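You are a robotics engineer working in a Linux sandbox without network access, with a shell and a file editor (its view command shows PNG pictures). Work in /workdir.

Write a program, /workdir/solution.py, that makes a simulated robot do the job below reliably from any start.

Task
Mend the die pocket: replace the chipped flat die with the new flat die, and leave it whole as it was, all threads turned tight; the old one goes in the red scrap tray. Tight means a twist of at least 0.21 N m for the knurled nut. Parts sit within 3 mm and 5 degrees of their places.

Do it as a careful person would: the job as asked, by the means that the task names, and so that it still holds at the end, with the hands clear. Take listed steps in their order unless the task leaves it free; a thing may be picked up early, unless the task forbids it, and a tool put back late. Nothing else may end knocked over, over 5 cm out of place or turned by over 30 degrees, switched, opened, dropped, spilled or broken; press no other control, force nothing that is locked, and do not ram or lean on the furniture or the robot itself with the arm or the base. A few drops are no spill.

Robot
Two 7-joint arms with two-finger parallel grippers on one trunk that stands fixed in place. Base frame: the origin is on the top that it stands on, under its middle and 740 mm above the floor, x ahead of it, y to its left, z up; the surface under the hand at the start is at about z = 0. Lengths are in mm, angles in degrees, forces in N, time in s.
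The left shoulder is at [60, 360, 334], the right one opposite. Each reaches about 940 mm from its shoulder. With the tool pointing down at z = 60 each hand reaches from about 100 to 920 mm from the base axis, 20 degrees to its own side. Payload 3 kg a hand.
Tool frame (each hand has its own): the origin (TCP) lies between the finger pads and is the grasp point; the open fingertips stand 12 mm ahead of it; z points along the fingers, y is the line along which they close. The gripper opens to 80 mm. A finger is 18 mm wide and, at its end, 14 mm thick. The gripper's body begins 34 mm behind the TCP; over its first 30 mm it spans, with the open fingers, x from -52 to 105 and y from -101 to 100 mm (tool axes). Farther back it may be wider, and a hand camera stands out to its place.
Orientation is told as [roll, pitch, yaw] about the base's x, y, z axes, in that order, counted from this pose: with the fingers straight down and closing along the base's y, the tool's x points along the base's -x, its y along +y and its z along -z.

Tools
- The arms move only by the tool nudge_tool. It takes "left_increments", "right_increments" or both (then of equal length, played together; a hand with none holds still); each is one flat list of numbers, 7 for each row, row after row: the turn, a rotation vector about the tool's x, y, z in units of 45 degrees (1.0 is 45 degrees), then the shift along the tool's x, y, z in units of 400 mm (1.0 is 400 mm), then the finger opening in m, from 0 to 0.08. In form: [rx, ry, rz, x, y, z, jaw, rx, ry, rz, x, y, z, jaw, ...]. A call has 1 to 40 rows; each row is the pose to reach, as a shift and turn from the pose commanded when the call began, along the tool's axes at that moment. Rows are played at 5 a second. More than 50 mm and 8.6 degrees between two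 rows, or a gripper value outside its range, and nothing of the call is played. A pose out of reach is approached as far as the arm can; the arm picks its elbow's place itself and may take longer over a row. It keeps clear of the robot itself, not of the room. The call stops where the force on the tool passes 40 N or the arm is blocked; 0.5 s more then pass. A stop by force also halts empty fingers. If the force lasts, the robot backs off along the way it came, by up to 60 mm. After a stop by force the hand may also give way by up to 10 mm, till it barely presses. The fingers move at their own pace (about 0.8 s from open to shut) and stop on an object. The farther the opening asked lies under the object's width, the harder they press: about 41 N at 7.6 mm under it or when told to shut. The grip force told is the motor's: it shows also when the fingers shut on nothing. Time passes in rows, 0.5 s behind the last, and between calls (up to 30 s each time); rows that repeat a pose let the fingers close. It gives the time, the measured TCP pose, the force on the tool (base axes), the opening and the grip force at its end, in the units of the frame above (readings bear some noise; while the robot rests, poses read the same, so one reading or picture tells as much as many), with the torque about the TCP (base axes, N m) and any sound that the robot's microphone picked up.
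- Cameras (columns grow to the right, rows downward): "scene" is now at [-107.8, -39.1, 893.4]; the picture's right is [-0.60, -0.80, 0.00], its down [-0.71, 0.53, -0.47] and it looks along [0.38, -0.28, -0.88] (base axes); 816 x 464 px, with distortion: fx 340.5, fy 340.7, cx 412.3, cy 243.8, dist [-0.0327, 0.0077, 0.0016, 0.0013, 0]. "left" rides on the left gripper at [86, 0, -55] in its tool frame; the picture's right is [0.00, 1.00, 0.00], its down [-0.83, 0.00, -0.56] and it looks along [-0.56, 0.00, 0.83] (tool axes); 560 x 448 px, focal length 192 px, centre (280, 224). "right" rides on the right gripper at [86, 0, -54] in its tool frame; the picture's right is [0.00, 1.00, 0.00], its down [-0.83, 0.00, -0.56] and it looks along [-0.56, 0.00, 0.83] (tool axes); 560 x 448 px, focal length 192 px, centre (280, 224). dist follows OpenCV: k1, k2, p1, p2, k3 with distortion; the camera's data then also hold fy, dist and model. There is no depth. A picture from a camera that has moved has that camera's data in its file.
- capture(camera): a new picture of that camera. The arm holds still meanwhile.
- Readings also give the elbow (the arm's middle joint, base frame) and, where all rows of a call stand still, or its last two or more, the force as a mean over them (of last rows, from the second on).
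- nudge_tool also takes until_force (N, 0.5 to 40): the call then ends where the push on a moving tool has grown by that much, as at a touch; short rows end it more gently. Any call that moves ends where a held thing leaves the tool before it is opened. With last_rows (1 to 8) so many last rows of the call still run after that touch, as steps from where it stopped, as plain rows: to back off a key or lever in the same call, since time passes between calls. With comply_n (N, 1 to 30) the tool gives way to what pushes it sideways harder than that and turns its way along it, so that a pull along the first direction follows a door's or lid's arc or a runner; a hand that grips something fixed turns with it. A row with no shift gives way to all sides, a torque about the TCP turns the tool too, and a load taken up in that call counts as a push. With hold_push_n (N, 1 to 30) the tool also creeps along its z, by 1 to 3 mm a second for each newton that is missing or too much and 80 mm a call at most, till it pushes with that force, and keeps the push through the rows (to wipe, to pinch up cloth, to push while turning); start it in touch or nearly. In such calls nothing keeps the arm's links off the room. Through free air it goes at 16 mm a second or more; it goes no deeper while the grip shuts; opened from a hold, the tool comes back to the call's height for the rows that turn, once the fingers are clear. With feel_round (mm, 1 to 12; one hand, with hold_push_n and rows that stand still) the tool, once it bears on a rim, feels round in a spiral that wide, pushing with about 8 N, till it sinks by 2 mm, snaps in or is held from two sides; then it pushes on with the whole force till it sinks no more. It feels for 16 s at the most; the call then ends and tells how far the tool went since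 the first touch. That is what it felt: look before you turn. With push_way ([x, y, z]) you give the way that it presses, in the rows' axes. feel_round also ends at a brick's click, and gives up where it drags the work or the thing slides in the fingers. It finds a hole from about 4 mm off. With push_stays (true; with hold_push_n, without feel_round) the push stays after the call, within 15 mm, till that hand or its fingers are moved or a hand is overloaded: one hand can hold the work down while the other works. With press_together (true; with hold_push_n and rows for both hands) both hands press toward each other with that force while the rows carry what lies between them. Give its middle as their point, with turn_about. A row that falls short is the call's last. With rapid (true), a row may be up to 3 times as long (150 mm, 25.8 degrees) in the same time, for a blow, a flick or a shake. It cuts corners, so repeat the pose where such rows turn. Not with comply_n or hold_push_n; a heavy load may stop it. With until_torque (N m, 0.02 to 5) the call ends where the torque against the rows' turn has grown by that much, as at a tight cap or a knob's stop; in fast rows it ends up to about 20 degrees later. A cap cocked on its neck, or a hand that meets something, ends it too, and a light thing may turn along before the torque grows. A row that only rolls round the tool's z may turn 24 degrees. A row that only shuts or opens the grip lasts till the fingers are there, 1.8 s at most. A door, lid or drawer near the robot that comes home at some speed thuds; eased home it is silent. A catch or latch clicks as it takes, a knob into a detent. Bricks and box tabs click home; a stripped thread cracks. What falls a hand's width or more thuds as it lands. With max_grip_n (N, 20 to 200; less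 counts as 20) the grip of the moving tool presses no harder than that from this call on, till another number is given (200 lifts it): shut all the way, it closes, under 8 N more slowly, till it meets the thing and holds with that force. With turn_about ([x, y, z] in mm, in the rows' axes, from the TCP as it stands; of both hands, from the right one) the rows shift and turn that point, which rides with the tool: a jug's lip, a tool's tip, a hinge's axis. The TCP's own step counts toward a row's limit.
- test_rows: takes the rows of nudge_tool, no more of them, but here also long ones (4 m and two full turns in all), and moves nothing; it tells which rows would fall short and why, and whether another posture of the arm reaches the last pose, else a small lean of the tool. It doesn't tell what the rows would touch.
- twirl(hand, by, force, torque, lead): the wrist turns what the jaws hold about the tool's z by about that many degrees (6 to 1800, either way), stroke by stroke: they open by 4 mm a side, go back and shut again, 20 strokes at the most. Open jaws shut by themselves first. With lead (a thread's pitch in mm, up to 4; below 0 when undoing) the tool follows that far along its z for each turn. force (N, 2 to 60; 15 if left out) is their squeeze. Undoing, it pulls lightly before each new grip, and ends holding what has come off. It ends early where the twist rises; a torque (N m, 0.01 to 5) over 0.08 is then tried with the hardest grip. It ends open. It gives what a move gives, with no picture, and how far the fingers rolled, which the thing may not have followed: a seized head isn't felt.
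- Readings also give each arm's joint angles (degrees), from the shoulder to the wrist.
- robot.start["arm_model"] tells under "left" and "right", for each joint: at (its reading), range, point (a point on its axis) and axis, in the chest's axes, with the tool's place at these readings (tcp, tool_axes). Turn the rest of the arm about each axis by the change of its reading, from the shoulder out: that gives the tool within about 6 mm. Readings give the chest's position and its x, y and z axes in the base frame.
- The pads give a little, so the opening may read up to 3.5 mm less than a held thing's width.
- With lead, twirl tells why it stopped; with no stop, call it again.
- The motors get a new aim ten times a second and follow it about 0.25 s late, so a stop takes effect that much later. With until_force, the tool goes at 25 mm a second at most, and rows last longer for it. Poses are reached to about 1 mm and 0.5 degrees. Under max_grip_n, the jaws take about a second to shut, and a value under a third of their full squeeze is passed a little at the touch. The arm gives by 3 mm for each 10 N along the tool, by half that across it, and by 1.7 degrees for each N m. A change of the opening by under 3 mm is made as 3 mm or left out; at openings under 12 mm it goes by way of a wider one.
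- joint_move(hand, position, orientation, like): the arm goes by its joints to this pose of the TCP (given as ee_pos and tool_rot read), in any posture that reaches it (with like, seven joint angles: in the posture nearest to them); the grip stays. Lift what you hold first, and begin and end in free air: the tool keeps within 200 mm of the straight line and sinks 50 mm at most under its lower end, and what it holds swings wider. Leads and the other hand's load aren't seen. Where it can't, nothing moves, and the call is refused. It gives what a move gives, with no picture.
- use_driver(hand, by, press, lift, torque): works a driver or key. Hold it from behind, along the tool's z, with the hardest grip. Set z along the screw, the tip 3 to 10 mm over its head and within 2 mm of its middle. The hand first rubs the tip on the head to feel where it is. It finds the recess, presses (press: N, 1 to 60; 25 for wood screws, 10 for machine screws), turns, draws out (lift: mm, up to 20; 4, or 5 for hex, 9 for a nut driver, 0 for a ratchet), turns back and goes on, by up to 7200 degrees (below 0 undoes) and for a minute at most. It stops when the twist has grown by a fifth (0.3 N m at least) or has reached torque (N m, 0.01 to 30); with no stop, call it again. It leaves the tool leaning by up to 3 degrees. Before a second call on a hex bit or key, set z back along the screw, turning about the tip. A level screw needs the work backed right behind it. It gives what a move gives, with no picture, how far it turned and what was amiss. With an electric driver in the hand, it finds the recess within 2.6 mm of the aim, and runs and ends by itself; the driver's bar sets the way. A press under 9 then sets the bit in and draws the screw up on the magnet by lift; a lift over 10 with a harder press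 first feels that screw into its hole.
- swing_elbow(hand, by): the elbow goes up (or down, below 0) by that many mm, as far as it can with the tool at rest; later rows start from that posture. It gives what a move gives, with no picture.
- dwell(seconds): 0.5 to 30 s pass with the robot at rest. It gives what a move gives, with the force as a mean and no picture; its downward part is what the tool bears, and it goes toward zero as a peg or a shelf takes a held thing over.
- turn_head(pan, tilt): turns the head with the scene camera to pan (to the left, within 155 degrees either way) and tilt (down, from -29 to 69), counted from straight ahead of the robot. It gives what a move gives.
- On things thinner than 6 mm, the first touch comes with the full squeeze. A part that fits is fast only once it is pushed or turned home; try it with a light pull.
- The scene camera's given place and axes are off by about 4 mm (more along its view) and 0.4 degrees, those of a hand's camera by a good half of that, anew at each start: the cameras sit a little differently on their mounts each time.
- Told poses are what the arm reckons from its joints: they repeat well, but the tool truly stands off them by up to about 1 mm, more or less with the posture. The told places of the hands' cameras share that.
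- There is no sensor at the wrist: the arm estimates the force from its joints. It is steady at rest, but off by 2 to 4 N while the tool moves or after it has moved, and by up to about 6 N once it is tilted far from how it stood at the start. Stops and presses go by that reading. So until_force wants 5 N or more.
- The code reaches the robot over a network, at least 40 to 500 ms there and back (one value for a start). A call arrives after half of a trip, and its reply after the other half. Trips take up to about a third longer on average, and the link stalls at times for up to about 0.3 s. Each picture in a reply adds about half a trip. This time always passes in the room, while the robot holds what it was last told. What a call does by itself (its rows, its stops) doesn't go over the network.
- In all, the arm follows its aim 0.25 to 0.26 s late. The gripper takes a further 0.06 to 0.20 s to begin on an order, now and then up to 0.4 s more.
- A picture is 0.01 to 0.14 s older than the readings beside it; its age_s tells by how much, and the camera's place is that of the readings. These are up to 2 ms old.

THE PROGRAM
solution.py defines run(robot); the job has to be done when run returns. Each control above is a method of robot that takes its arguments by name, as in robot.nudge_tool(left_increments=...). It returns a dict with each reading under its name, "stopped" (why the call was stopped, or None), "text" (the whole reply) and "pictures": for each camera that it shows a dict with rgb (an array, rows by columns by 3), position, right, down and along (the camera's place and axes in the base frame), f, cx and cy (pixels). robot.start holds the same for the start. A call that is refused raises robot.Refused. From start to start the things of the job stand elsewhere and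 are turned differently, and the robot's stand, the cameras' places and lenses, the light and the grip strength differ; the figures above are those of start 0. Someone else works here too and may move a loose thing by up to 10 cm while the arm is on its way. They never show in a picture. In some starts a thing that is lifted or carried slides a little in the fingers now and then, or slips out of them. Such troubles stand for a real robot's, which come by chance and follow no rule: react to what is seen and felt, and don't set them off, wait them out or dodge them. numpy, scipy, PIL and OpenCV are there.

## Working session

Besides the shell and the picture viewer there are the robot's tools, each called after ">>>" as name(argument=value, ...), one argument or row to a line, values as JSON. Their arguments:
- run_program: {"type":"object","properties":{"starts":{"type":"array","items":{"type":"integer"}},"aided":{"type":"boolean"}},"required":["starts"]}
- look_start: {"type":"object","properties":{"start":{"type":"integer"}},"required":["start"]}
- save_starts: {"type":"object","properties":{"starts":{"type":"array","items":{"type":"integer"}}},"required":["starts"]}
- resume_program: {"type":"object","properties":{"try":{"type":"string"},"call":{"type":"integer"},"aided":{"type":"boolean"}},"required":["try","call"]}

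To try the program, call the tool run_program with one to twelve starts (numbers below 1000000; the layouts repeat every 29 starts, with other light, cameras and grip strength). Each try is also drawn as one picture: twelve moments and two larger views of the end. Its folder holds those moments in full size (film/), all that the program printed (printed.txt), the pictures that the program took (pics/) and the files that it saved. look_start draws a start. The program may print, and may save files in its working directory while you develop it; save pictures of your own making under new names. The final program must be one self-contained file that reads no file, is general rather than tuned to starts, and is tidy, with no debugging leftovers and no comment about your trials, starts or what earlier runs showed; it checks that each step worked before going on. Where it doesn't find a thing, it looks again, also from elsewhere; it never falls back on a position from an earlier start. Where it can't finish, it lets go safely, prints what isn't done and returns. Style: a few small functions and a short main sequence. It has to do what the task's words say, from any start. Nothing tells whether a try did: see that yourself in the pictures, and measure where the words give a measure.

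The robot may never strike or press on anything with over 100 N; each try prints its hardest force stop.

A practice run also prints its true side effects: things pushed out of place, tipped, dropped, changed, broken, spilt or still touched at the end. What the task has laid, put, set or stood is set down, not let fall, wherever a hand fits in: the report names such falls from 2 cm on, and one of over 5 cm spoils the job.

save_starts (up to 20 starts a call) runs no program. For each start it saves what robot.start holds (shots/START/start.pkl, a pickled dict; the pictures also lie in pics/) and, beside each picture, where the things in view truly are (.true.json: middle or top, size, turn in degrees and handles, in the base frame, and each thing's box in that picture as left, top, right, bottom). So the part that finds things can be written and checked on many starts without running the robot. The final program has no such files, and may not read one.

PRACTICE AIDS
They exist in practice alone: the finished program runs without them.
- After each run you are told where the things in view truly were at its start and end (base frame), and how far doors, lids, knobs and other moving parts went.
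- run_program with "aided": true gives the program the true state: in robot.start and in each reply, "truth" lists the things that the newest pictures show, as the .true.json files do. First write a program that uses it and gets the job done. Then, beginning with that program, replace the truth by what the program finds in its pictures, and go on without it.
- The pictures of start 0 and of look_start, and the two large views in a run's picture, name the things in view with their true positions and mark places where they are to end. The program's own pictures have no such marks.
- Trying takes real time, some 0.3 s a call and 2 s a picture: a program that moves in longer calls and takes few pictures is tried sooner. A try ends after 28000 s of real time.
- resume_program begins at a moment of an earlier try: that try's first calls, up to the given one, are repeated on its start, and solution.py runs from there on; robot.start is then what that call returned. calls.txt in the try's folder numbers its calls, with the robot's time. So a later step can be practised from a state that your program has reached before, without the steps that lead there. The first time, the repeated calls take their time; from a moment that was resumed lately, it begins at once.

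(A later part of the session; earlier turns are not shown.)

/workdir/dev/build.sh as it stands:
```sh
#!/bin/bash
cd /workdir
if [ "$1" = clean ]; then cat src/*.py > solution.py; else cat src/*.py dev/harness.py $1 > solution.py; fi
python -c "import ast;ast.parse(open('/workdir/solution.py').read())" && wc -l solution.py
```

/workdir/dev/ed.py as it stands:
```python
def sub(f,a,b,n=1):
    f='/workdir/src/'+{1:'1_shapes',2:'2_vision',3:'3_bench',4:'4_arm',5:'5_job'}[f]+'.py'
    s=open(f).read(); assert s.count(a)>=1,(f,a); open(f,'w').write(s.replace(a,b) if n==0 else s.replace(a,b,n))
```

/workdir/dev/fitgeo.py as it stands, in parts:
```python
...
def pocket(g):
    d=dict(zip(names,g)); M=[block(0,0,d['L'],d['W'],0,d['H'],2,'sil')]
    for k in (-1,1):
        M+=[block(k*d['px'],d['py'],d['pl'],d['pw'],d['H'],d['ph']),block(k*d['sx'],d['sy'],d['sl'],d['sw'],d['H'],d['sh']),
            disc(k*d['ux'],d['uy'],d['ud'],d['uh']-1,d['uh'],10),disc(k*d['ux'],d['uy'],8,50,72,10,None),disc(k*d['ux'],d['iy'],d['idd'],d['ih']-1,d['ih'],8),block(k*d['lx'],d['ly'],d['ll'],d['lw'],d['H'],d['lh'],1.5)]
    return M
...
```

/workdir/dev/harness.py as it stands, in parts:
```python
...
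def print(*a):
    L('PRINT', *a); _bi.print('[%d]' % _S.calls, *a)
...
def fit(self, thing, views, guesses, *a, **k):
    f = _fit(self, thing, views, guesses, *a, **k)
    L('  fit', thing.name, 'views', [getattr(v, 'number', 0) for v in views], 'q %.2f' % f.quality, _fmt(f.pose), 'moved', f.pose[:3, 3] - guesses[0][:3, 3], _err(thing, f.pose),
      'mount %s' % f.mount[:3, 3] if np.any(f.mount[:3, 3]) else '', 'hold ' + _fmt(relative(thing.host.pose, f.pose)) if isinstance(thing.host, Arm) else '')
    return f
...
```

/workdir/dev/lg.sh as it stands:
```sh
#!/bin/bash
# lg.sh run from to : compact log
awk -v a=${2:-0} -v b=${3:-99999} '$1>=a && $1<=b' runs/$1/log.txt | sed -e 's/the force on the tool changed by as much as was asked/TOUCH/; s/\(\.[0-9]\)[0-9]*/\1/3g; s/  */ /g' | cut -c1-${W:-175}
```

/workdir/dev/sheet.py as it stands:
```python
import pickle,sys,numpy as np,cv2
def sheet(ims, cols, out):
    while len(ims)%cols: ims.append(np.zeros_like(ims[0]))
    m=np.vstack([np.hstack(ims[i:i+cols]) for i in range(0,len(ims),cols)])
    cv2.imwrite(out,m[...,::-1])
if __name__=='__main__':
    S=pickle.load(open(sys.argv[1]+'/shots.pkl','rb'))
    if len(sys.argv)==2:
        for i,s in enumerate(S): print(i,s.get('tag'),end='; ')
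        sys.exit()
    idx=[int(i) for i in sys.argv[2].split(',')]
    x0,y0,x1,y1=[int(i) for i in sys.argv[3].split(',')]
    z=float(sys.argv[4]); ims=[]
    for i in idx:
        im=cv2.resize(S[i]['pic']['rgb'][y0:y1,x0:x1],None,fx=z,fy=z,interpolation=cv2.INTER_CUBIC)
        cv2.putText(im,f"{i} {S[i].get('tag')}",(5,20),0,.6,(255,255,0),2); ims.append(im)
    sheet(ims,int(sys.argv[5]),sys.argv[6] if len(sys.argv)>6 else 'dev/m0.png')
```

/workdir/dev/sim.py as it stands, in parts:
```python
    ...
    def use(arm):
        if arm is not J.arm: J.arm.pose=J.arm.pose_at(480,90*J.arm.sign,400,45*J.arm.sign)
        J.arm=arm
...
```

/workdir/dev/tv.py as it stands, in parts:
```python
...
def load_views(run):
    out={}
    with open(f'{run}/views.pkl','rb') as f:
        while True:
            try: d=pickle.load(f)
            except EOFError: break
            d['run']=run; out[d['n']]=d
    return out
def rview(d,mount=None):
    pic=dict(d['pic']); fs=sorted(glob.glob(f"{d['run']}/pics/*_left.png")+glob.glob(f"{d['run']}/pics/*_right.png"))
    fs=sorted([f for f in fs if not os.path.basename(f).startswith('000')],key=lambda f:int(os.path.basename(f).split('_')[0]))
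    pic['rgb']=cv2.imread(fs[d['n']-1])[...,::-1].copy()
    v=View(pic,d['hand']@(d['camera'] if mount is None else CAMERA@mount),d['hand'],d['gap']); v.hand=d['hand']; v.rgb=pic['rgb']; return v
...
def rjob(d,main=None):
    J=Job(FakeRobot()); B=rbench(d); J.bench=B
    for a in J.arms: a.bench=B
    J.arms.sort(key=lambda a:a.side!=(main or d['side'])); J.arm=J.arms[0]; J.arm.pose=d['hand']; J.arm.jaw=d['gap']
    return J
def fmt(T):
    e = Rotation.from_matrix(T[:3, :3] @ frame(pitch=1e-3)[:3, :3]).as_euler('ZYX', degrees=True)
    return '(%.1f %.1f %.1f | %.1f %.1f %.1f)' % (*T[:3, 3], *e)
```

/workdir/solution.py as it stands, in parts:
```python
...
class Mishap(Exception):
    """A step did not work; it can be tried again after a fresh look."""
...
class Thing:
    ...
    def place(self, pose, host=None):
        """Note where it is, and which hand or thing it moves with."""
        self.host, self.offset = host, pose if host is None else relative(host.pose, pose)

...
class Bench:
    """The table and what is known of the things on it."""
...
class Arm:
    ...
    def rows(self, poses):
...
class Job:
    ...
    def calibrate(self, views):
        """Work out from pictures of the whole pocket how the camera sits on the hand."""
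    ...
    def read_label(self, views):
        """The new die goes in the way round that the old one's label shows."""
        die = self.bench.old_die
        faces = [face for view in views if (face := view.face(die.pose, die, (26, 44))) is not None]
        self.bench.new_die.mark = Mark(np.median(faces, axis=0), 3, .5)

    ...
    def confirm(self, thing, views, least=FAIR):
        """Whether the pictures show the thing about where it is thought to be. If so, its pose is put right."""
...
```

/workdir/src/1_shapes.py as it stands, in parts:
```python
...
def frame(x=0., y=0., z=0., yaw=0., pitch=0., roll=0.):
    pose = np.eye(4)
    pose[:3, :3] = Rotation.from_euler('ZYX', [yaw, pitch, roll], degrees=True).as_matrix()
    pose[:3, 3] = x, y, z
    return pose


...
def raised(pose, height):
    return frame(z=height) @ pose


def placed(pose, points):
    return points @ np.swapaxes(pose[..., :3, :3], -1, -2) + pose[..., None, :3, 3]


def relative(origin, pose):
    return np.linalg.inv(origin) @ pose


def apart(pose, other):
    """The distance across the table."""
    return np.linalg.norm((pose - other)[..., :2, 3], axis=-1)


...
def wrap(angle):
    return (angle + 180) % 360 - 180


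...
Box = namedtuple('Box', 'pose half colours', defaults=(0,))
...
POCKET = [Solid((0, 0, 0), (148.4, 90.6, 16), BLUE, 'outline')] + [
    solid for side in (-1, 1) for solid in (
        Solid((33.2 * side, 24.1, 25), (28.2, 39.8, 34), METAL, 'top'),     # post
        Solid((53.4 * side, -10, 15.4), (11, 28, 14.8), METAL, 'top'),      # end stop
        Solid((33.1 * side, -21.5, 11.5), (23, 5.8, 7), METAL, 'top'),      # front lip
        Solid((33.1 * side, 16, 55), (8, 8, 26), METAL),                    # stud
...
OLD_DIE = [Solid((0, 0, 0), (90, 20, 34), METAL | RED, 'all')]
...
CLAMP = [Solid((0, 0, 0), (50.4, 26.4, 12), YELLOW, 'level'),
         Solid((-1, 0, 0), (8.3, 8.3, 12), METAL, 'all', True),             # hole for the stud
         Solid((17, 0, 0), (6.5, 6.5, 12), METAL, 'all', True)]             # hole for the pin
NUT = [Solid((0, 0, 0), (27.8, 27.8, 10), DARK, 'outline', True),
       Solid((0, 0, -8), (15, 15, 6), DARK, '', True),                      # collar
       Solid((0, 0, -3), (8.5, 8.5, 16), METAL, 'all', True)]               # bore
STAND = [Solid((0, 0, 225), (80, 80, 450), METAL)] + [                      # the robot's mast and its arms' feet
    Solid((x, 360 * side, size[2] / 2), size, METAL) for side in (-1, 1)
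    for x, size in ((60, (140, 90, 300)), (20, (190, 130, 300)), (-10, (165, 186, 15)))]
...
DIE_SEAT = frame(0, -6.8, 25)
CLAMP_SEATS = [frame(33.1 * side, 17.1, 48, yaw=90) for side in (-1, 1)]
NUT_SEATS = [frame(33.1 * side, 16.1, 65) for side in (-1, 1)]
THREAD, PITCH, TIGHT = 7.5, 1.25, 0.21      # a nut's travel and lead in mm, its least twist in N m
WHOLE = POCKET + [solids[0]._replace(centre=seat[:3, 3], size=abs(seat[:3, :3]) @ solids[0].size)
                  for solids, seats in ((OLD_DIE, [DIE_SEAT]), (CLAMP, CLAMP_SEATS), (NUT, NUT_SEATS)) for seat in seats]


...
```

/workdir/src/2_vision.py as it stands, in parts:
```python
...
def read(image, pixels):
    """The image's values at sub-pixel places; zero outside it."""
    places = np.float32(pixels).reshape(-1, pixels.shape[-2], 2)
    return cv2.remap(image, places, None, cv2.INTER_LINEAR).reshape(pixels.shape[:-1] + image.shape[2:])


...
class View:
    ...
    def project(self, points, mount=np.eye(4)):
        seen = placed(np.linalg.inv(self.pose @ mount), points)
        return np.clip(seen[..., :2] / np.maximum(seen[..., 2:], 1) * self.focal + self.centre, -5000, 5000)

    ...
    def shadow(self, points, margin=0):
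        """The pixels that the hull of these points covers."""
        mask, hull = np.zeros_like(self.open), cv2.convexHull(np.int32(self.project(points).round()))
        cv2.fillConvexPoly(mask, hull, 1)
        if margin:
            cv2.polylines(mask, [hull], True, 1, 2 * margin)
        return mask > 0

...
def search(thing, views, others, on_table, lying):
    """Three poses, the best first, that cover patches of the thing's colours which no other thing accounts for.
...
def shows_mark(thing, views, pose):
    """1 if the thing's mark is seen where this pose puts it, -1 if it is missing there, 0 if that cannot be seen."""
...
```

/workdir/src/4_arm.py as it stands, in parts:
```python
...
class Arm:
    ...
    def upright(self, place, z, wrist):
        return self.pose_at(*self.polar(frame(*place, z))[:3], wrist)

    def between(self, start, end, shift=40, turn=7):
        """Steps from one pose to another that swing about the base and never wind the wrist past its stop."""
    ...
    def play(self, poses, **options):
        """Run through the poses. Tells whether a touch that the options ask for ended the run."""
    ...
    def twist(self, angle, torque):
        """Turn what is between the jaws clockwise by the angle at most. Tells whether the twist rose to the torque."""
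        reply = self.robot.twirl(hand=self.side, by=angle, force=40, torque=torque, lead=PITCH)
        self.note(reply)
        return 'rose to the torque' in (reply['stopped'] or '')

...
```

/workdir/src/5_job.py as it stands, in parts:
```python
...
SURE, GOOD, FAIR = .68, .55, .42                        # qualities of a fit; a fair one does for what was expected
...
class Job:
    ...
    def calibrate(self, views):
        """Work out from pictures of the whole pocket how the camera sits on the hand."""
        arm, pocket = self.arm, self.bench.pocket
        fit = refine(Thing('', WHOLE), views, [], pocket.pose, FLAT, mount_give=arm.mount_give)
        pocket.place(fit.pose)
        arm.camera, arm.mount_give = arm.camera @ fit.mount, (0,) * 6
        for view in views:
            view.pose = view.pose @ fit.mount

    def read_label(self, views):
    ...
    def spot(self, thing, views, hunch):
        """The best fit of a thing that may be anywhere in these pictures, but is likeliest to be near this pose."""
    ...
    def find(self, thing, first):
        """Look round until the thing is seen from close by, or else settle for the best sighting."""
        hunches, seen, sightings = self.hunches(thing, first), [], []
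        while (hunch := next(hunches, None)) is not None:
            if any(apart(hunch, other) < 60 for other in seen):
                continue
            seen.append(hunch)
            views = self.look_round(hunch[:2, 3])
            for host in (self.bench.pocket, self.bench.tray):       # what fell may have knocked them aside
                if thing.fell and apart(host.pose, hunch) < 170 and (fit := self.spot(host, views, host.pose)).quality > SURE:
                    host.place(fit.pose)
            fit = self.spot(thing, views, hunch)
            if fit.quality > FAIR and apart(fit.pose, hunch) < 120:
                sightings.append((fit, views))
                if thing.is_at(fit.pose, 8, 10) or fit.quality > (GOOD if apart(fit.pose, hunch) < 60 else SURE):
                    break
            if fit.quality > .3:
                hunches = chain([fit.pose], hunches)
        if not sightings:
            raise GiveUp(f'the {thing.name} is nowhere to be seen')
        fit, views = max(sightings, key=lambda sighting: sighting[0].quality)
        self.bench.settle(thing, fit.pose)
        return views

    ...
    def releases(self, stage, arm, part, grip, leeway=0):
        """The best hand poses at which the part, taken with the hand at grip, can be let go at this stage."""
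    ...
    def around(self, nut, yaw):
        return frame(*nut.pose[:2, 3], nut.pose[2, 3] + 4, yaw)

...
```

```bash
cd /workdir && for r in 045_start231 045_start260 041_start28 041_start57 041_start115 041_start144 044_start217 045_start246; do echo $r; grep -B3 "'hold_push_n': 10" runs/$r/log.txt | grep move | sed "s/'push_way[^}]*}//" | sed -n '2p;4p;6p;8p' | cut -c1-170; done; W=200 dev/lg.sh 045_start231 246 376 | grep "test:" | sed 's/.*(row [0-9]*: //; s/;.*//' | sort | uniq -c
```

```text
045_start231
 677   533    move l 3 {'until_force': 10} [34.5, -229.6, 87.2] [0.1, -30.0, -90.3] F [1.9, 1.7, 1.7] Mz 0.05 gap 0.0 28.7 J 82 32 21 127 62 -17 -58 
 679   542    move l 26 {'hold_push_n': 10,  [135.4, -229.9, 49.5] [-0.3, -30.1, -89.5] F [-0.2, 2.9, 8.7] Mz 0.02 gap 0.0 29.2 J 60 40 29 128 42 -19 -55 
045_start260
 366   424    move l 3 {'until_force': 10} [35.2, -229.6, 87.9] [0.2, -30.1, -74.5] F [1.7, 0.7, 0.2] Mz -0.12 gap 0.0 33.5 J 121 33 -35 130 -48 -10 71 
 368   436    move l 26 {'hold_push_n': 10,  [131.2, -228.7, 48.6] [-0.1, -30.0, -75.0] F [-3.9, 3.3, 9.1] Mz 0.06 gap 0.0 33.4 J 28 51 50 121 -114 29 89 
 485   507    move l 2 {'until_force': 10} [175.1, -260.7, 88.3] [0.2, -14.8, -135.3] F [1.6, 0.9, -0.3] Mz 0.14 gap 0.0 33.3 J 64 33 15 115 11 26 -69 
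 487   518    move l 37 {'hold_push_n': 10,  [303.6, -336.1, 45.5] [-0.1, 0.0, -135.0] F [-3.8, 4.6, 9.7] Mz 0.02 gap 0.0 33.1 J 69 56 3 76 -3 49 -63 
041_start28
 172   127    move l 3 {'until_force': 10} [33.7, -228.9, 87.6] [-20.0, -29.9, -89.8] F [1.8, 1.2, 3.3] Mz -0.15 gap 0.0 33.1 J 88 28 7 123 94 15 -92 
 174   135    move l 26 {'hold_push_n': 10,  [130.7, -203.5, 46.0] [0.0, -0.1, -90.4] F [-2.3, -0.6, 4.1] Mz -0.01 gap 0.0 33.3 J 112 36 -27 121 32 31 -29 
041_start57
 174   125    move l 3 {'until_force': 10} [33.8, -228.4, 87.9] [-19.7, -30.0, -90.3] F [1.1, -1.6, 0.6] Mz -0.04 gap 0.0 27.6 J 84 28 11 123 93 14 -92 
 176   134    move l 26 {'hold_push_n': 10,  [130.8, -202.5, 46.4] [0.2, 0.0, -90.0] F [-0.5, 1.6, 4.7] Mz 0.05 gap 0.0 27.7 J 111 35 -26 121 30 30 -28 
041_start115
 164   144    move l 3 {'until_force': 10} [34.0, -228.6, 88.5] [-20.1, -29.8, -90.2] F [-0.2, -0.3, 0.1] Mz -0.03 gap 0.0 22.5 J 88 28 7 123 93 15 -91 
 166   153    move l 26 {'hold_push_n': 10,  [130.5, -203.7, 46.6] [0.2, -0.5, -89.9] F [-4.2, -0.8, 6.8] Mz 0.1 gap 0.0 22.5 J 112 36 -28 121 32 30 -29 
041_start144
 167   108    move l 3 {'until_force': 10} [33.0, -229.8, 88.3] [-20.2, -29.8, -89.9] F [-0.9, -0.4, 0.9] Mz 0.22 gap 0.0 25.9 J 70 30 26 123 88 8 -91 
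 169   116    move l 26 {'hold_push_n': 10,  [130.4, -202.9, 46.2] [0.2, 0.0, -90.1] F [-5.4, -1.8, 4.6] Mz 0.1 gap 0.0 26.5 J 107 34 -22 121 26 29 -25 
044_start217
 400   491    move l 3 {'until_force': 10} [208.4, -319.5, 88.0] [0.1, -14.8, -165.0] F [0.3, 1.3, 2.4] Mz -0.07 gap 0.0 34.8 J 31 64 56 89 -43 54 -70 
 402   500    move l 26 {'hold_push_n': 10,  [280.3, -389.5, 46.7] [0.0, -0.3, -164.7] F [-2.1, 2.6, 9.6] Mz 0.1 gap 0.0 34.5 J 51 76 46 52 -48 67 -76 
045_start246
 367   401    move l 3 {'until_force': 10} [206.6, -318.7, 88.9] [0.1, -15.1, -165.3] F [0.3, 1.4, 0.2] Mz -0.01 gap 0.0 34.1 J 32 62 54 90 -40 53 -71 
 369   410    move l 26 {'hold_push_n': 10,  [277.6, -389.6, 46.3] [-0.1, 0.0, -164.8] F [-0.9, 3.9, 8.8] Mz 0.0 gap 0.0 34.7 J 53 74 42 53 -45 66 -76 
     16 the arm would meet the other arm
    103 the arm would meet the robot's body
```

```bash
cd /workdir && python - <<'E'
import re,glob
for f in sorted(glob.glob('runs/04[45]_*/log.txt')):
    L=open(f).read().split('\n'); out=[]
    for i,l in enumerate(L):
        if 'SCREW_ON' in l: out.append('|')
        if 'twirl' in l:
            r=re.search(r'rolled: ([-\d.]+)',l).group(1); ok='T' if 'rose to' in l else 'f'
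            mz=next((re.search(r'Mz (\S+)',m).group(1) for m in L[i+1:i+4] if re.search(r'gap 2[5-9]',m)),'?')
            out.append(f'{ok}{float(r):.0f}/{mz}')
    print(f[9:-8],*out)
E
```

```text
start215 | T21/0.51 T2/0.09 | T27/0.53 T11/0.46
start216 | T12/0.04 T1/0.2 | T11/-0.16 T17/-0.11
start217 | T12/0.24 T1/0.13 | T11/0.2 T0/-0.02
start218 | T21/-0.03 T0/0.14 | T11/-0.1 T1/0.31
start219 | T33/0.42 T2/0.39 | T11/0.12 f120/0.26 T0/0.3 T1/0.5
start220 | T27/0.34 T2/0.64 | T11/0.15 T1/0.25
start221 | T27/0.39 T2/0.44 | T21/0.28 T2/-0.14 | T1/-0.06 T2/0.08
start222 | T2/0.38 T8/0.42 | T11/0.01 T1/0.08
start223 | T27/0.64 T1/0.31 | T11/0.07 T0/0.26
start224 | T31/0.28 T1/0.07 | T11/0.22 T2/0.08
start225 | T11/0.34 T1/0.41 | T11/0.09 T18/-0.08
start226 | T11/0.31 T1/0.52 | T22/0.43 T1/0.08
start227 | T11/0.31 T2/0.26 | T12/0.16 T1/0.16
start228 | T11/0.26 T1/0.42 | T27/0.34 T1/0.41
start229 | T37/0.02 T21/0.07 | T21/0.2 T1/-0.03
start230 | T12/0.19 T1/0.3 | T22/0.54 T1/0.39
start231 | T21/0.16 T22/0.11 | T27/0.67 T2/0.14
start237 | T11/0.13 T22/0.2 | T11/0.39 T1/0.52
start240 | T27/0.17 T12/0.42 | T11/0.22 T22/0.16
start241 | T63/0.04 T1/0.17 | T22/0.25 T1/0.47
start246 | T11/-0.04 T17/0.03 | T21/0.18 T0/0.04
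start256 | T11/0.39 T1/0.25 | T11/0.36 T11/0.28
start260 | T11/0.05 T21/0.06 | T11/-0.01 T15/-0.02
start266 | T11/0.24 T1/0.09 | T11/0.26 T1/0.34
```

```bash
cd /workdir && cat dev/p_tq.py; grep -l "def tq\|p_tq" runs/*/solution.py | head; for d in runs/0[012]*; do if diff -q <(tail -5 $d/solution.py) <(tail -5 dev/p_tq.py) >/dev/null 2>&1; then echo $d; head -c 2500 $d/printed.txt; fi; done 2>/dev/null | head -90
```

```text
def _probe(robot):
    job = Job(robot); b = job.bench
    for arm in job.arms: arm.park()
    robot.turn_head(pan=0, tilt=66); robot.capture(camera='scene')
    t = [t for t in _S.truth if t['name'] == 'die pocket'][0]
    P = frame(*t['centre'][:2], 8, t['yaw']); b.pocket.place(P)
    arm = job.arm = job.arms[0]; nut = b.nuts[0]
    pose, span = job.choose_stroke(nut); pose = pose @ frame(yaw=70)
    arm.travel(raised(pose, 42)); arm.set_jaw(44); arm.move(pose); arm.move(pose)
    def tell(tag):
        r = robot.dwell(seconds=.6); arm.note(r); robot.capture(camera='left')
        n = min([t for t in _S.truth if t['name'] == 'knurled nut'], key=lambda t: np.linalg.norm(np.array(t['centre']) - nut.pose[:3, 3]))
        p = [t for t in _S.truth if t['name'] == 'die pocket']
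        L('TQ', tag, 'hand %.1f' % yaw_of(arm.pose), 'nut', n['yaw'], 'pocket', p[0]['yaw'] if p else '', 'M', r['left_moment'], 'F', r['left_wrist_force'], 'gap', arm.gap)
    tell('start'); arm.set_jaw(0); tell('shut')
    for k in range(10): arm.roll(0, 2); tell('undo')
    for k in range(20): arm.roll(0, -2); tell('do')
    arm.set_jaw(40); tell('open')
    for rep in range(3):
        arm.move(pose); arm.roll(0, 40); tell('loosened'); arm.roll(0, -90, 6, until_torque=.3); tell('until'); arm.set_jaw(40); tell('open')
    for tq in (.25, .3, .35, .4):
        arm.move(pose); arm.roll(0, 40); arm.set_jaw(40); tell('loosened')
        r = robot.twirl(hand='left', by=120, force=40, torque=tq, lead=1.25); arm.note(r); L('TQ', tq, r['stopped'], r['text'][-200:].replace('\n', ' | ')); tell('twirl')
    for rep in range(2):
        arm.move(pose); arm.roll(0, 40); tell('loosened'); arm.roll(0, -100, 6); tell('slide'); arm.set_jaw(40); tell('open')
    arm.move(pose); arm.roll(0, -168); tell('slide'); arm.set_jaw(40); tell('open')
_run = _probe
runs/020_start2
calls 205 views 0 tests 4 clock 259 wall 190 cpu 2
runs/020_start20
calls 206 views 0 tests 4 clock 281 wall 192 cpu 2
```

```bash
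cd /workdir && grep TQ runs/020_start2/log.txt | sed 's/ F \[.*//; s/M \[[^,]*, [^,]*,/Mz/' | cut -c12-130 | awk '{printf "%s ; ", $0; if (NR%2==0) print ""}'
```

```text
TQ start hand -145.8 nut -40.0 pocket -40.0 Mz -0.03] ; TQ shut hand -145.8 nut -40.0 pocket -40.0 Mz -0.04] ; 
TQ undo hand -144.4 nut -39.0 pocket -40.0 Mz 0.01] ; TQ undo hand -142.2 nut -36.0 pocket -40.0 Mz -0.05] ; 
TQ undo hand -140.1 nut -34.0 pocket -40.0 Mz 0.0] ; TQ undo hand -138.4 nut -33.0 pocket -40.0 Mz 0.02] ; 
TQ undo hand -136.3 nut -30.0 pocket -40.0 Mz -0.06] ; TQ undo hand -134.1 nut -28.0 pocket -40.0 Mz -0.08] ; 
TQ undo hand -132.0 nut -26.0 pocket -40.0 Mz -0.08] ; TQ undo hand -130.3 nut -24.0 pocket -40.0 Mz -0.13] ; 
TQ undo hand -128.0 nut -22.0 pocket -40.0 Mz -0.02] ; TQ undo hand -126.3 nut -21.0 pocket -40.0 Mz -0.03] ; 
TQ do hand -127.8 nut -22.0 pocket -40.0 Mz -0.01] ; TQ do hand -130.2 nut -24.0 pocket -40.0 Mz -0.02] ; 
TQ do hand -132.2 nut -26.0 pocket -40.0 Mz -0.03] ; TQ do hand -134.0 nut -28.0 pocket -40.0 Mz -0.01] ; 
TQ do hand -135.9 nut -30.0 pocket -40.0 Mz -0.03] ; TQ do hand -137.9 nut -32.0 pocket -40.0 Mz 0.03] ; 
TQ do hand -140.1 nut -34.0 pocket -40.0 Mz 0.03] ; TQ do hand -141.8 nut -36.0 pocket -40.0 Mz 0.05] ; 
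TQ do hand -144.1 nut -38.0 pocket -40.0 Mz -0.01] ; TQ do hand -145.7 nut -40.0 pocket -40.0 Mz 0.14] ; 
TQ do hand -147.9 nut -42.0 pocket -40.0 Mz 0.04] ; TQ do hand -150.0 nut -44.0 pocket -40.0 Mz 0.1] ; 
TQ do hand -152.0 nut -46.0 pocket -40.0 Mz 0.17] ; TQ do hand -153.8 nut -48.0 pocket -40.0 Mz 0.14] ; 
TQ do hand -155.8 nut -50.0 pocket -40.0 Mz 0.02] ; TQ do hand -157.8 nut -52.0 pocket -40.0 Mz 0.21] ; 
TQ do hand -159.8 nut -53.0 pocket -40.0 Mz 0.14] ; TQ do hand -161.6 nut -55.0 pocket -40.0 Mz 0.14] ; 
TQ do hand -163.7 nut -56.0 pocket -40.0 Mz 0.23] ; TQ do hand -165.6 nut -58.0 pocket -40.0 Mz 0.3] ; 
TQ open hand -166.2 nut -58.0 pocket -40.0 Mz -0.03] ; TQ loosened hand -105.9 nut -31.0 pocket -40.0 Mz -0.14] ; 
TQ until hand -119.8 nut -45.0 pocket -40.0 Mz -0.16] ; TQ open hand -119.8 nut -45.0 pocket -40.0 Mz -0.03] ; 
TQ loosened hand -106.0 nut -5.0 pocket -40.0 Mz -0.04] ; TQ until hand -152.4 nut -48.0 pocket -40.0 Mz -0.02] ; 
TQ open hand -152.4 nut -48.0 pocket -40.0 Mz 0.02] ; TQ loosened hand -105.8 nut -8.0 pocket -40.0 Mz -0.01] ; 
TQ until hand -154.7 nut -50.0 pocket -40.0 Mz -0.2] ; TQ open hand -154.7 nut -50.0 pocket -40.0 Mz -0.07] ; 
TQ loosened hand -106.0 nut -10.0 pocket -40.0 Mz 0.04] ; TQ 0.25 the twist at the wrist rose to the torque asked for 1, -0.1, 333.9] | chest axes: [[1.0, 0.0, 0.0], [0.0, 1.0,  ; 
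TQ twirl hand -122.0 nut -48.0 pocket -40.0 Mz -0.02] ; TQ loosened hand -105.9 nut -7.0 pocket -40.0 Mz 0.16] ; 
TQ 0.3 the twist at the wrist rose to the torque asked for 1, -0.1, 333.9] | chest axes: [[1.0, 0.0, 0.0], [0.0, 1.0, 0 ; TQ twirl hand -126.5 nut -52.0 pocket -40.0 Mz 0.06] ; 
TQ loosened hand -106.2 nut -12.0 pocket -40.0 Mz -0.01] ; TQ 0.35 the twist at the wrist rose to the torque asked for 1, -0.1, 333.9] | chest axes: [[1.0, 0.0, 0.0], [0.0, 1.0,  ; 
TQ twirl hand -128.5 nut -54.0 pocket -40.0 Mz -0.05] ; TQ loosened hand -106.0 nut -31.0 pocket -40.0 Mz 0.06] ; 
TQ 0.4 the twist at the wrist rose to the torque asked for 1, -0.1, 333.9] | chest axes: [[1.0, 0.0, 0.0], [0.0, 1.0, 0 ; TQ twirl hand -132.9 nut -58.0 pocket -40.0 Mz 0.0] ; 
TQ loosened hand -105.9 nut -32.0 pocket -40.0 Mz -0.02] ; TQ slide hand 154.0 nut -59.0 pocket -40.0 Mz 0.08] ; 
TQ open hand 154.0 nut -59.0 pocket -40.0 Mz -0.02] ; TQ loosened hand -106.2 nut -32.0 pocket -40.0 Mz 0.0] ; 
TQ slide hand 153.9 nut -59.0 pocket -40.0 Mz 0.05] ; TQ open hand 153.9 nut -59.0 pocket -40.0 Mz -0.04] ; 
TQ slide hand 45.5 nut -62.0 pocket -41.0 Mz -0.18] ; TQ open hand 45.3 nut -62.0 pocket -41.0 Mz -0.13] ; 
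```

```bash
cd /workdir && python - <<'E'
import sys; sys.path.insert(0,'dev')
from ed import sub
sub(4,"""        try:
            reply = self.robot.nudge_tool(**self.rows(poses), **options)
        except self.robot.Refused as refusal:
            raise Mishap(refusal) from refusal
""","""        reply = self.robot.nudge_tool(**self.rows(poses), **options)
""")
sub(5,"except Mishap as mishap:","except (Mishap, self.robot.Refused) as mishap:")
E
dev/build.sh clean; python -m pyflakes solution.py 2>&1 | head; python -m pycodestyle --max-line-length=125 solution.py 2>&1 | head; awk 'length>120' solution.py | wc -l; awk 'length>120 {print length": "FNR}' solution.py | tr '\n' ' '; python - <<'E'
import ast,re
src=open('/workdir/solution.py').read(); t=ast.parse(src)
fs=[(n.end_lineno-n.lineno+1,n.name) for n in ast.walk(t) if isinstance(n,ast.FunctionDef)]
print(len(fs),sorted(fs)[::-1][:10])
names=[n for _,n in fs]+[x.id for n in t.body if isinstance(n,ast.Assign) for y in n.targets for x in ast.walk(y) if isinstance(x,ast.Name)]
print('used once:',[n for n in names if len(re.findall(r'\b'+n+r'\b',src))<2])
attrs=set(re.findall(r'self\.(\w+)',src)); print([a for a in attrs if len(re.findall(r'\b'+a+r'\b',src))<2])
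print(re.findall(r'(?i)#.*(?:start|trial|run\b|debug|todo|layout).*',src))
E
```

```text
1318 solution.py
python3.13: No module named pyflakes
python3.13: No module named pycodestyle
16
121: 122 121: 299 121: 367 122: 459 124: 497 121: 554 127: 588 125: 595 121: 683 128: 685 126: 838 126: 976 124: 1003 124: 1005 122: 1186 121: 1222 133 [(33, 'search'), (25, 'refine'), (23, 'run'), (23, 'find'), (21, 'put'), (20, 'screw_on'), (19, 'spots'), (19, 'match_edges'), (18, 'persist'), (18, 'approach')]
used once: []
[]
[]
```

```bash
cd /workdir && awk 'length>120 {print FILENAME":"FNR": "$0}' src/*.py
```

```text
src/1_shapes.py:122:                   for solids, seats in ((OLD_DIE, [DIE_SEAT]), (CLAMP, CLAMP_SEATS), (NUT, NUT_SEATS)) for seat in seats]
src/2_vision.py:72:         return read(self.tones, self.project(placed(pose, np.dstack([x, y, 0 * x + thing.half[2] + .8]))))[..., 1].copy()
src/2_vision.py:140:         area, top = (view.shadow(points) & (view.open > 0) for points in (corners, corners[corners[:, 2].argsort()[4:]]))
src/3_bench.py:18:             Box(frame(*centre[:2]), np.array((size[0] / 2, size[1] / 2, min(size[2], 25)))) for centre, size, *_ in STAND]
src/3_bench.py:56:         return max(fits, key=lambda fit: fit.quality + .15 * shows_mark(thing, views, fit.pose) + favour * (fit is fits[0]))
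src/4_arm.py:38:         return np.array([np.hypot(x, y), bearing, poses[..., 2, 3], wrap(yaw - bearing + 45 * self.sign), pitch, roll]).T
src/4_arm.py:72:         """How awkward each pose is: near, far, twisted, behind the mast, by the robot or low at the wrist. 100 is hopeless."""
src/4_arm.py:79:         snags = sum(np.abs(relative(snag, poses) - np.eye(4))[:, :3].dot((60, 60, 60, 1)).max(1) < 40 for snag in self.snags)
src/4_arm.py:167:         """Go down a little past the goal, slowly at the end, or until the load bears. The fingers keep off the table."""
src/4_arm.py:169:         self.play(self.between(self.pose, raised(goal, 4)) + [raised(goal, z) for z in np.linspace(3, -past, 7)], until_force=6)
src/5_job.py:110:                 if thing.fell and apart(host.pose, hunch) < 170 and (fit := self.spot(host, views, host.pose)).quality > SURE:
src/5_job.py:248:             if grip.awkward == awkward and k not in refused and (releases := self.releases(stage, grip.arm, part, grip.pose)):
src/5_job.py:275:         """A path on which the shut fingers, pressing on the part's top, can slide it. They right themselves if they can."""
src/5_job.py:277:         places = [part.pose @ frame(along * (part.half[0] - part.half[1])) for along in (0, .95, -.95)[:3 - 2 * part.round]]
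src/5_job.py:458:             swings = [[self.around(nut, start + turn) for turn in np.linspace(0, span, 8)] for start in range(0, 360, 12)]
src/5_job.py:494:         """Set the nut on its stud, run it down, and tighten it until the wrist has twice felt more than enough twist."""
```

```bash
cd /workdir && cat > /tmp/e.py <<'E'
import sys; sys.path.insert(0,'dev')
from ed import sub
sub(1,"""WHOLE = POCKET + [solids[0]._replace(centre=seat[:3, 3], size=abs(seat[:3, :3]) @ solids[0].size)
                  for solids, seats in ((OLD_DIE, [DIE_SEAT]), (CLAMP, CLAMP_SEATS), (NUT, NUT_SEATS)) for seat in seats]
""","""WHOLE = POCKET + [body._replace(centre=seat[:3, 3], size=abs(seat[:3, :3]) @ body.size)
                  for (body, *_), seats in ((OLD_DIE, [DIE_SEAT]), (CLAMP, CLAMP_SEATS), (NUT, NUT_SEATS))
                  for seat in seats]
""")
sub(2,"""        return read(self.tones, self.project(placed(pose, np.dstack([x, y, 0 * x + thing.half[2] + .8]))))[..., 1].copy()
""","""        points = placed(pose, np.dstack([x, y, 0 * x + thing.half[2] + .8]))
        return read(self.tones, self.project(points))[..., 1].copy()
""")
sub(2,"""    for view in views:
        area, top = (view.shadow(points) & (view.open > 0) for points in (corners, corners[corners[:, 2].argsort()[4:]]))
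""","""    upper = corners[corners[:, 2].argsort()[4:]]
    for view in views:
        area, top = (view.shadow(points) & (view.open > 0) for points in (corners, upper))
""")
sub(3,"""            Box(frame(*centre[:2]), np.array((size[0] / 2, size[1] / 2, min(size[2], 25)))) for centre, size, *_ in STAND]
""","""            Box(frame(*centre[:2]), np.array((size[0] / 2, size[1] / 2, min(size[2], 25))))
            for centre, size, *_ in STAND]
""")
sub(3,"""        return max(fits, key=lambda fit: fit.quality + .15 * shows_mark(thing, views, fit.pose) + favour * (fit is fits[0]))
""","""        merits = [fit.quality + .15 * shows_mark(thing, views, fit.pose) + favour * (fit is fits[0]) for fit in fits]
        return fits[np.argmax(merits)]
""")
sub(4,"""        return np.array([np.hypot(x, y), bearing, poses[..., 2, 3], wrap(yaw - bearing + 45 * self.sign), pitch, roll]).T
""","""        wrist = wrap(yaw - bearing + 45 * self.sign)
        return np.array([np.hypot(x, y), bearing, poses[..., 2, 3], wrist, pitch, roll]).T
""")
sub(4,"""How awkward each pose is: near, far, twisted, behind the mast, by the robot or low at the wrist. 100 is hopeless.""",
"""How awkward each pose is: near, far, twisted, behind the mast, by the robot or low. 100 is hopeless.""")
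sub(4,"""        snags = sum(np.abs(relative(snag, poses) - np.eye(4))[:, :3].dot((60, 60, 60, 1)).max(1) < 40 for snag in self.snags)
""","""        snags = sum(abs(relative(snag, poses) - np.eye(4))[:, :3].dot((60, 60, 60, 1)).max(1) < 40
                    for snag in self.snags)
""")
sub(4,"""Go down a little past the goal, slowly at the end, or until the load bears. The fingers keep off the table.""",
"""Go down, slowly at the end, until the load bears or is just past the goal. The fingers spare the table.""")
sub(4,"""        self.play(self.between(self.pose, raised(goal, 4)) + [raised(goal, z) for z in np.linspace(3, -past, 7)], until_force=6)
""","""        creep = [raised(goal, z) for z in np.linspace(3, -past, 7)]
        self.play(self.between(self.pose, raised(goal, 4)) + creep, until_force=6)
""")
sub(5,"""            for host in (self.bench.pocket, self.bench.tray):       # what fell may have knocked them aside
                if thing.fell and apart(host.pose, hunch) < 170 and (fit := self.spot(host, views, host.pose)).quality > SURE:
""","""            for host in (self.bench.pocket, self.bench.tray) if thing.fell else ():     # it may have knocked them aside
                if apart(host.pose, hunch) < 170 and (fit := self.spot(host, views, host.pose)).quality > SURE:
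""")
sub(5,"""            if grip.awkward == awkward and k not in refused and (releases := self.releases(stage, grip.arm, part, grip.pose)):
                self.use(grip.arm)
""","""            if grip.awkward != awkward or k in refused:
                continue
            if releases := self.releases(stage, grip.arm, part, grip.pose):
                self.use(grip.arm)
""")
sub(5,"""A path on which the shut fingers, pressing on the part's top, can slide it. They right themselves if they can.""",
"""A path on which the shut fingers, pressing on the part's top, can slide it, best ending upright.""")
sub(5,"""        places = [part.pose @ frame(along * (part.half[0] - part.half[1])) for along in (0, .95, -.95)[:3 - 2 * part.round]]
""","""        alongs = (0,) if part.round else (0, .95, -.95)
        places = [part.pose @ frame(along * (part.half[0] - part.half[1])) for along in alongs]
""")
sub(5,"""            swings = [[self.around(nut, start + turn) for turn in np.linspace(0, span, 8)] for start in range(0, 360, 12)]
""","""            swings = [[self.around(nut, yaw + turn) for turn in np.linspace(0, span, 8)] for yaw in range(0, 360, 12)]
""")
sub(5,"""Set the nut on its stud, run it down, and tighten it until the wrist has twice felt more than enough twist.""",
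"""Set the nut on its stud, run it down, and tighten it until the wrist has twice felt ample twist.""")
E
python /tmp/e.py; awk 'length>120 {print FILENAME":"FNR": "$0}' src/*.py; dev/build.sh clean; timeout 550 python dev/sim.py 0 5 28 2>&1 | cut -c1-260 | tail -8
```

```text
1329 solution.py
0 left [1, 1, 1, 1, 1, 1, 1, 1, 1, 1] 16s max strain 72
5 no truth
28 left [1, 1, 1, 1, 1, 2, 1, 1, 1, 1] 17s max strain 74
   chipped die l grip (175.2 -86.5 46.0 | -121.0 0.0 0.0) s0 -> (300.0 130.0 34.0 | -90.0 0.0 0.0) s1 scrap tray 0.7s
   new die DRAG l (33.8 -228.6 46.0 | -75.0 -15.0 0.0) -> (178.6 -267.5 46.0 | -75.0 0.0 0.0) 1.4s
   new die     l grip (217.4 -281.6 30.0 | -20.0 0.0 0.0) s74 -> (171.1 -93.4 46.0 | -121.0 0.0 0.0) s0 die pocket 0.3s
```

```bash
cd /workdir && python - <<'E'
exec(open('/workdir/dev/tv.py').read())
D=load_views('runs/042_start208'); J=rjob(D[1]); B=J.bench=Bench()
for a in J.arms: a.bench=B
B.pocket.place(D[5]['things'][0]); B.tray.place(D[13]['things'][1])
views=[rview(D[n]) for n in range(1,5)]
J.arm.camera=D[1]['camera']; J.calibrate(views); J.read_label(views); print(fmt(B.pocket.pose))
B.new_die.place(D[44]['things'][2])
print(J.confirm(B.new_die,[rview(D[44])]),fmt(B.new_die.pose))
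E
grep -c "harness\|truth\|open(" solution.py
```

```text
(330.0 -93.1 8.0 | 132.1 0.0 0.0)
True (263.6 74.4 17.0 | 102.1 0.0 0.0)
0
```

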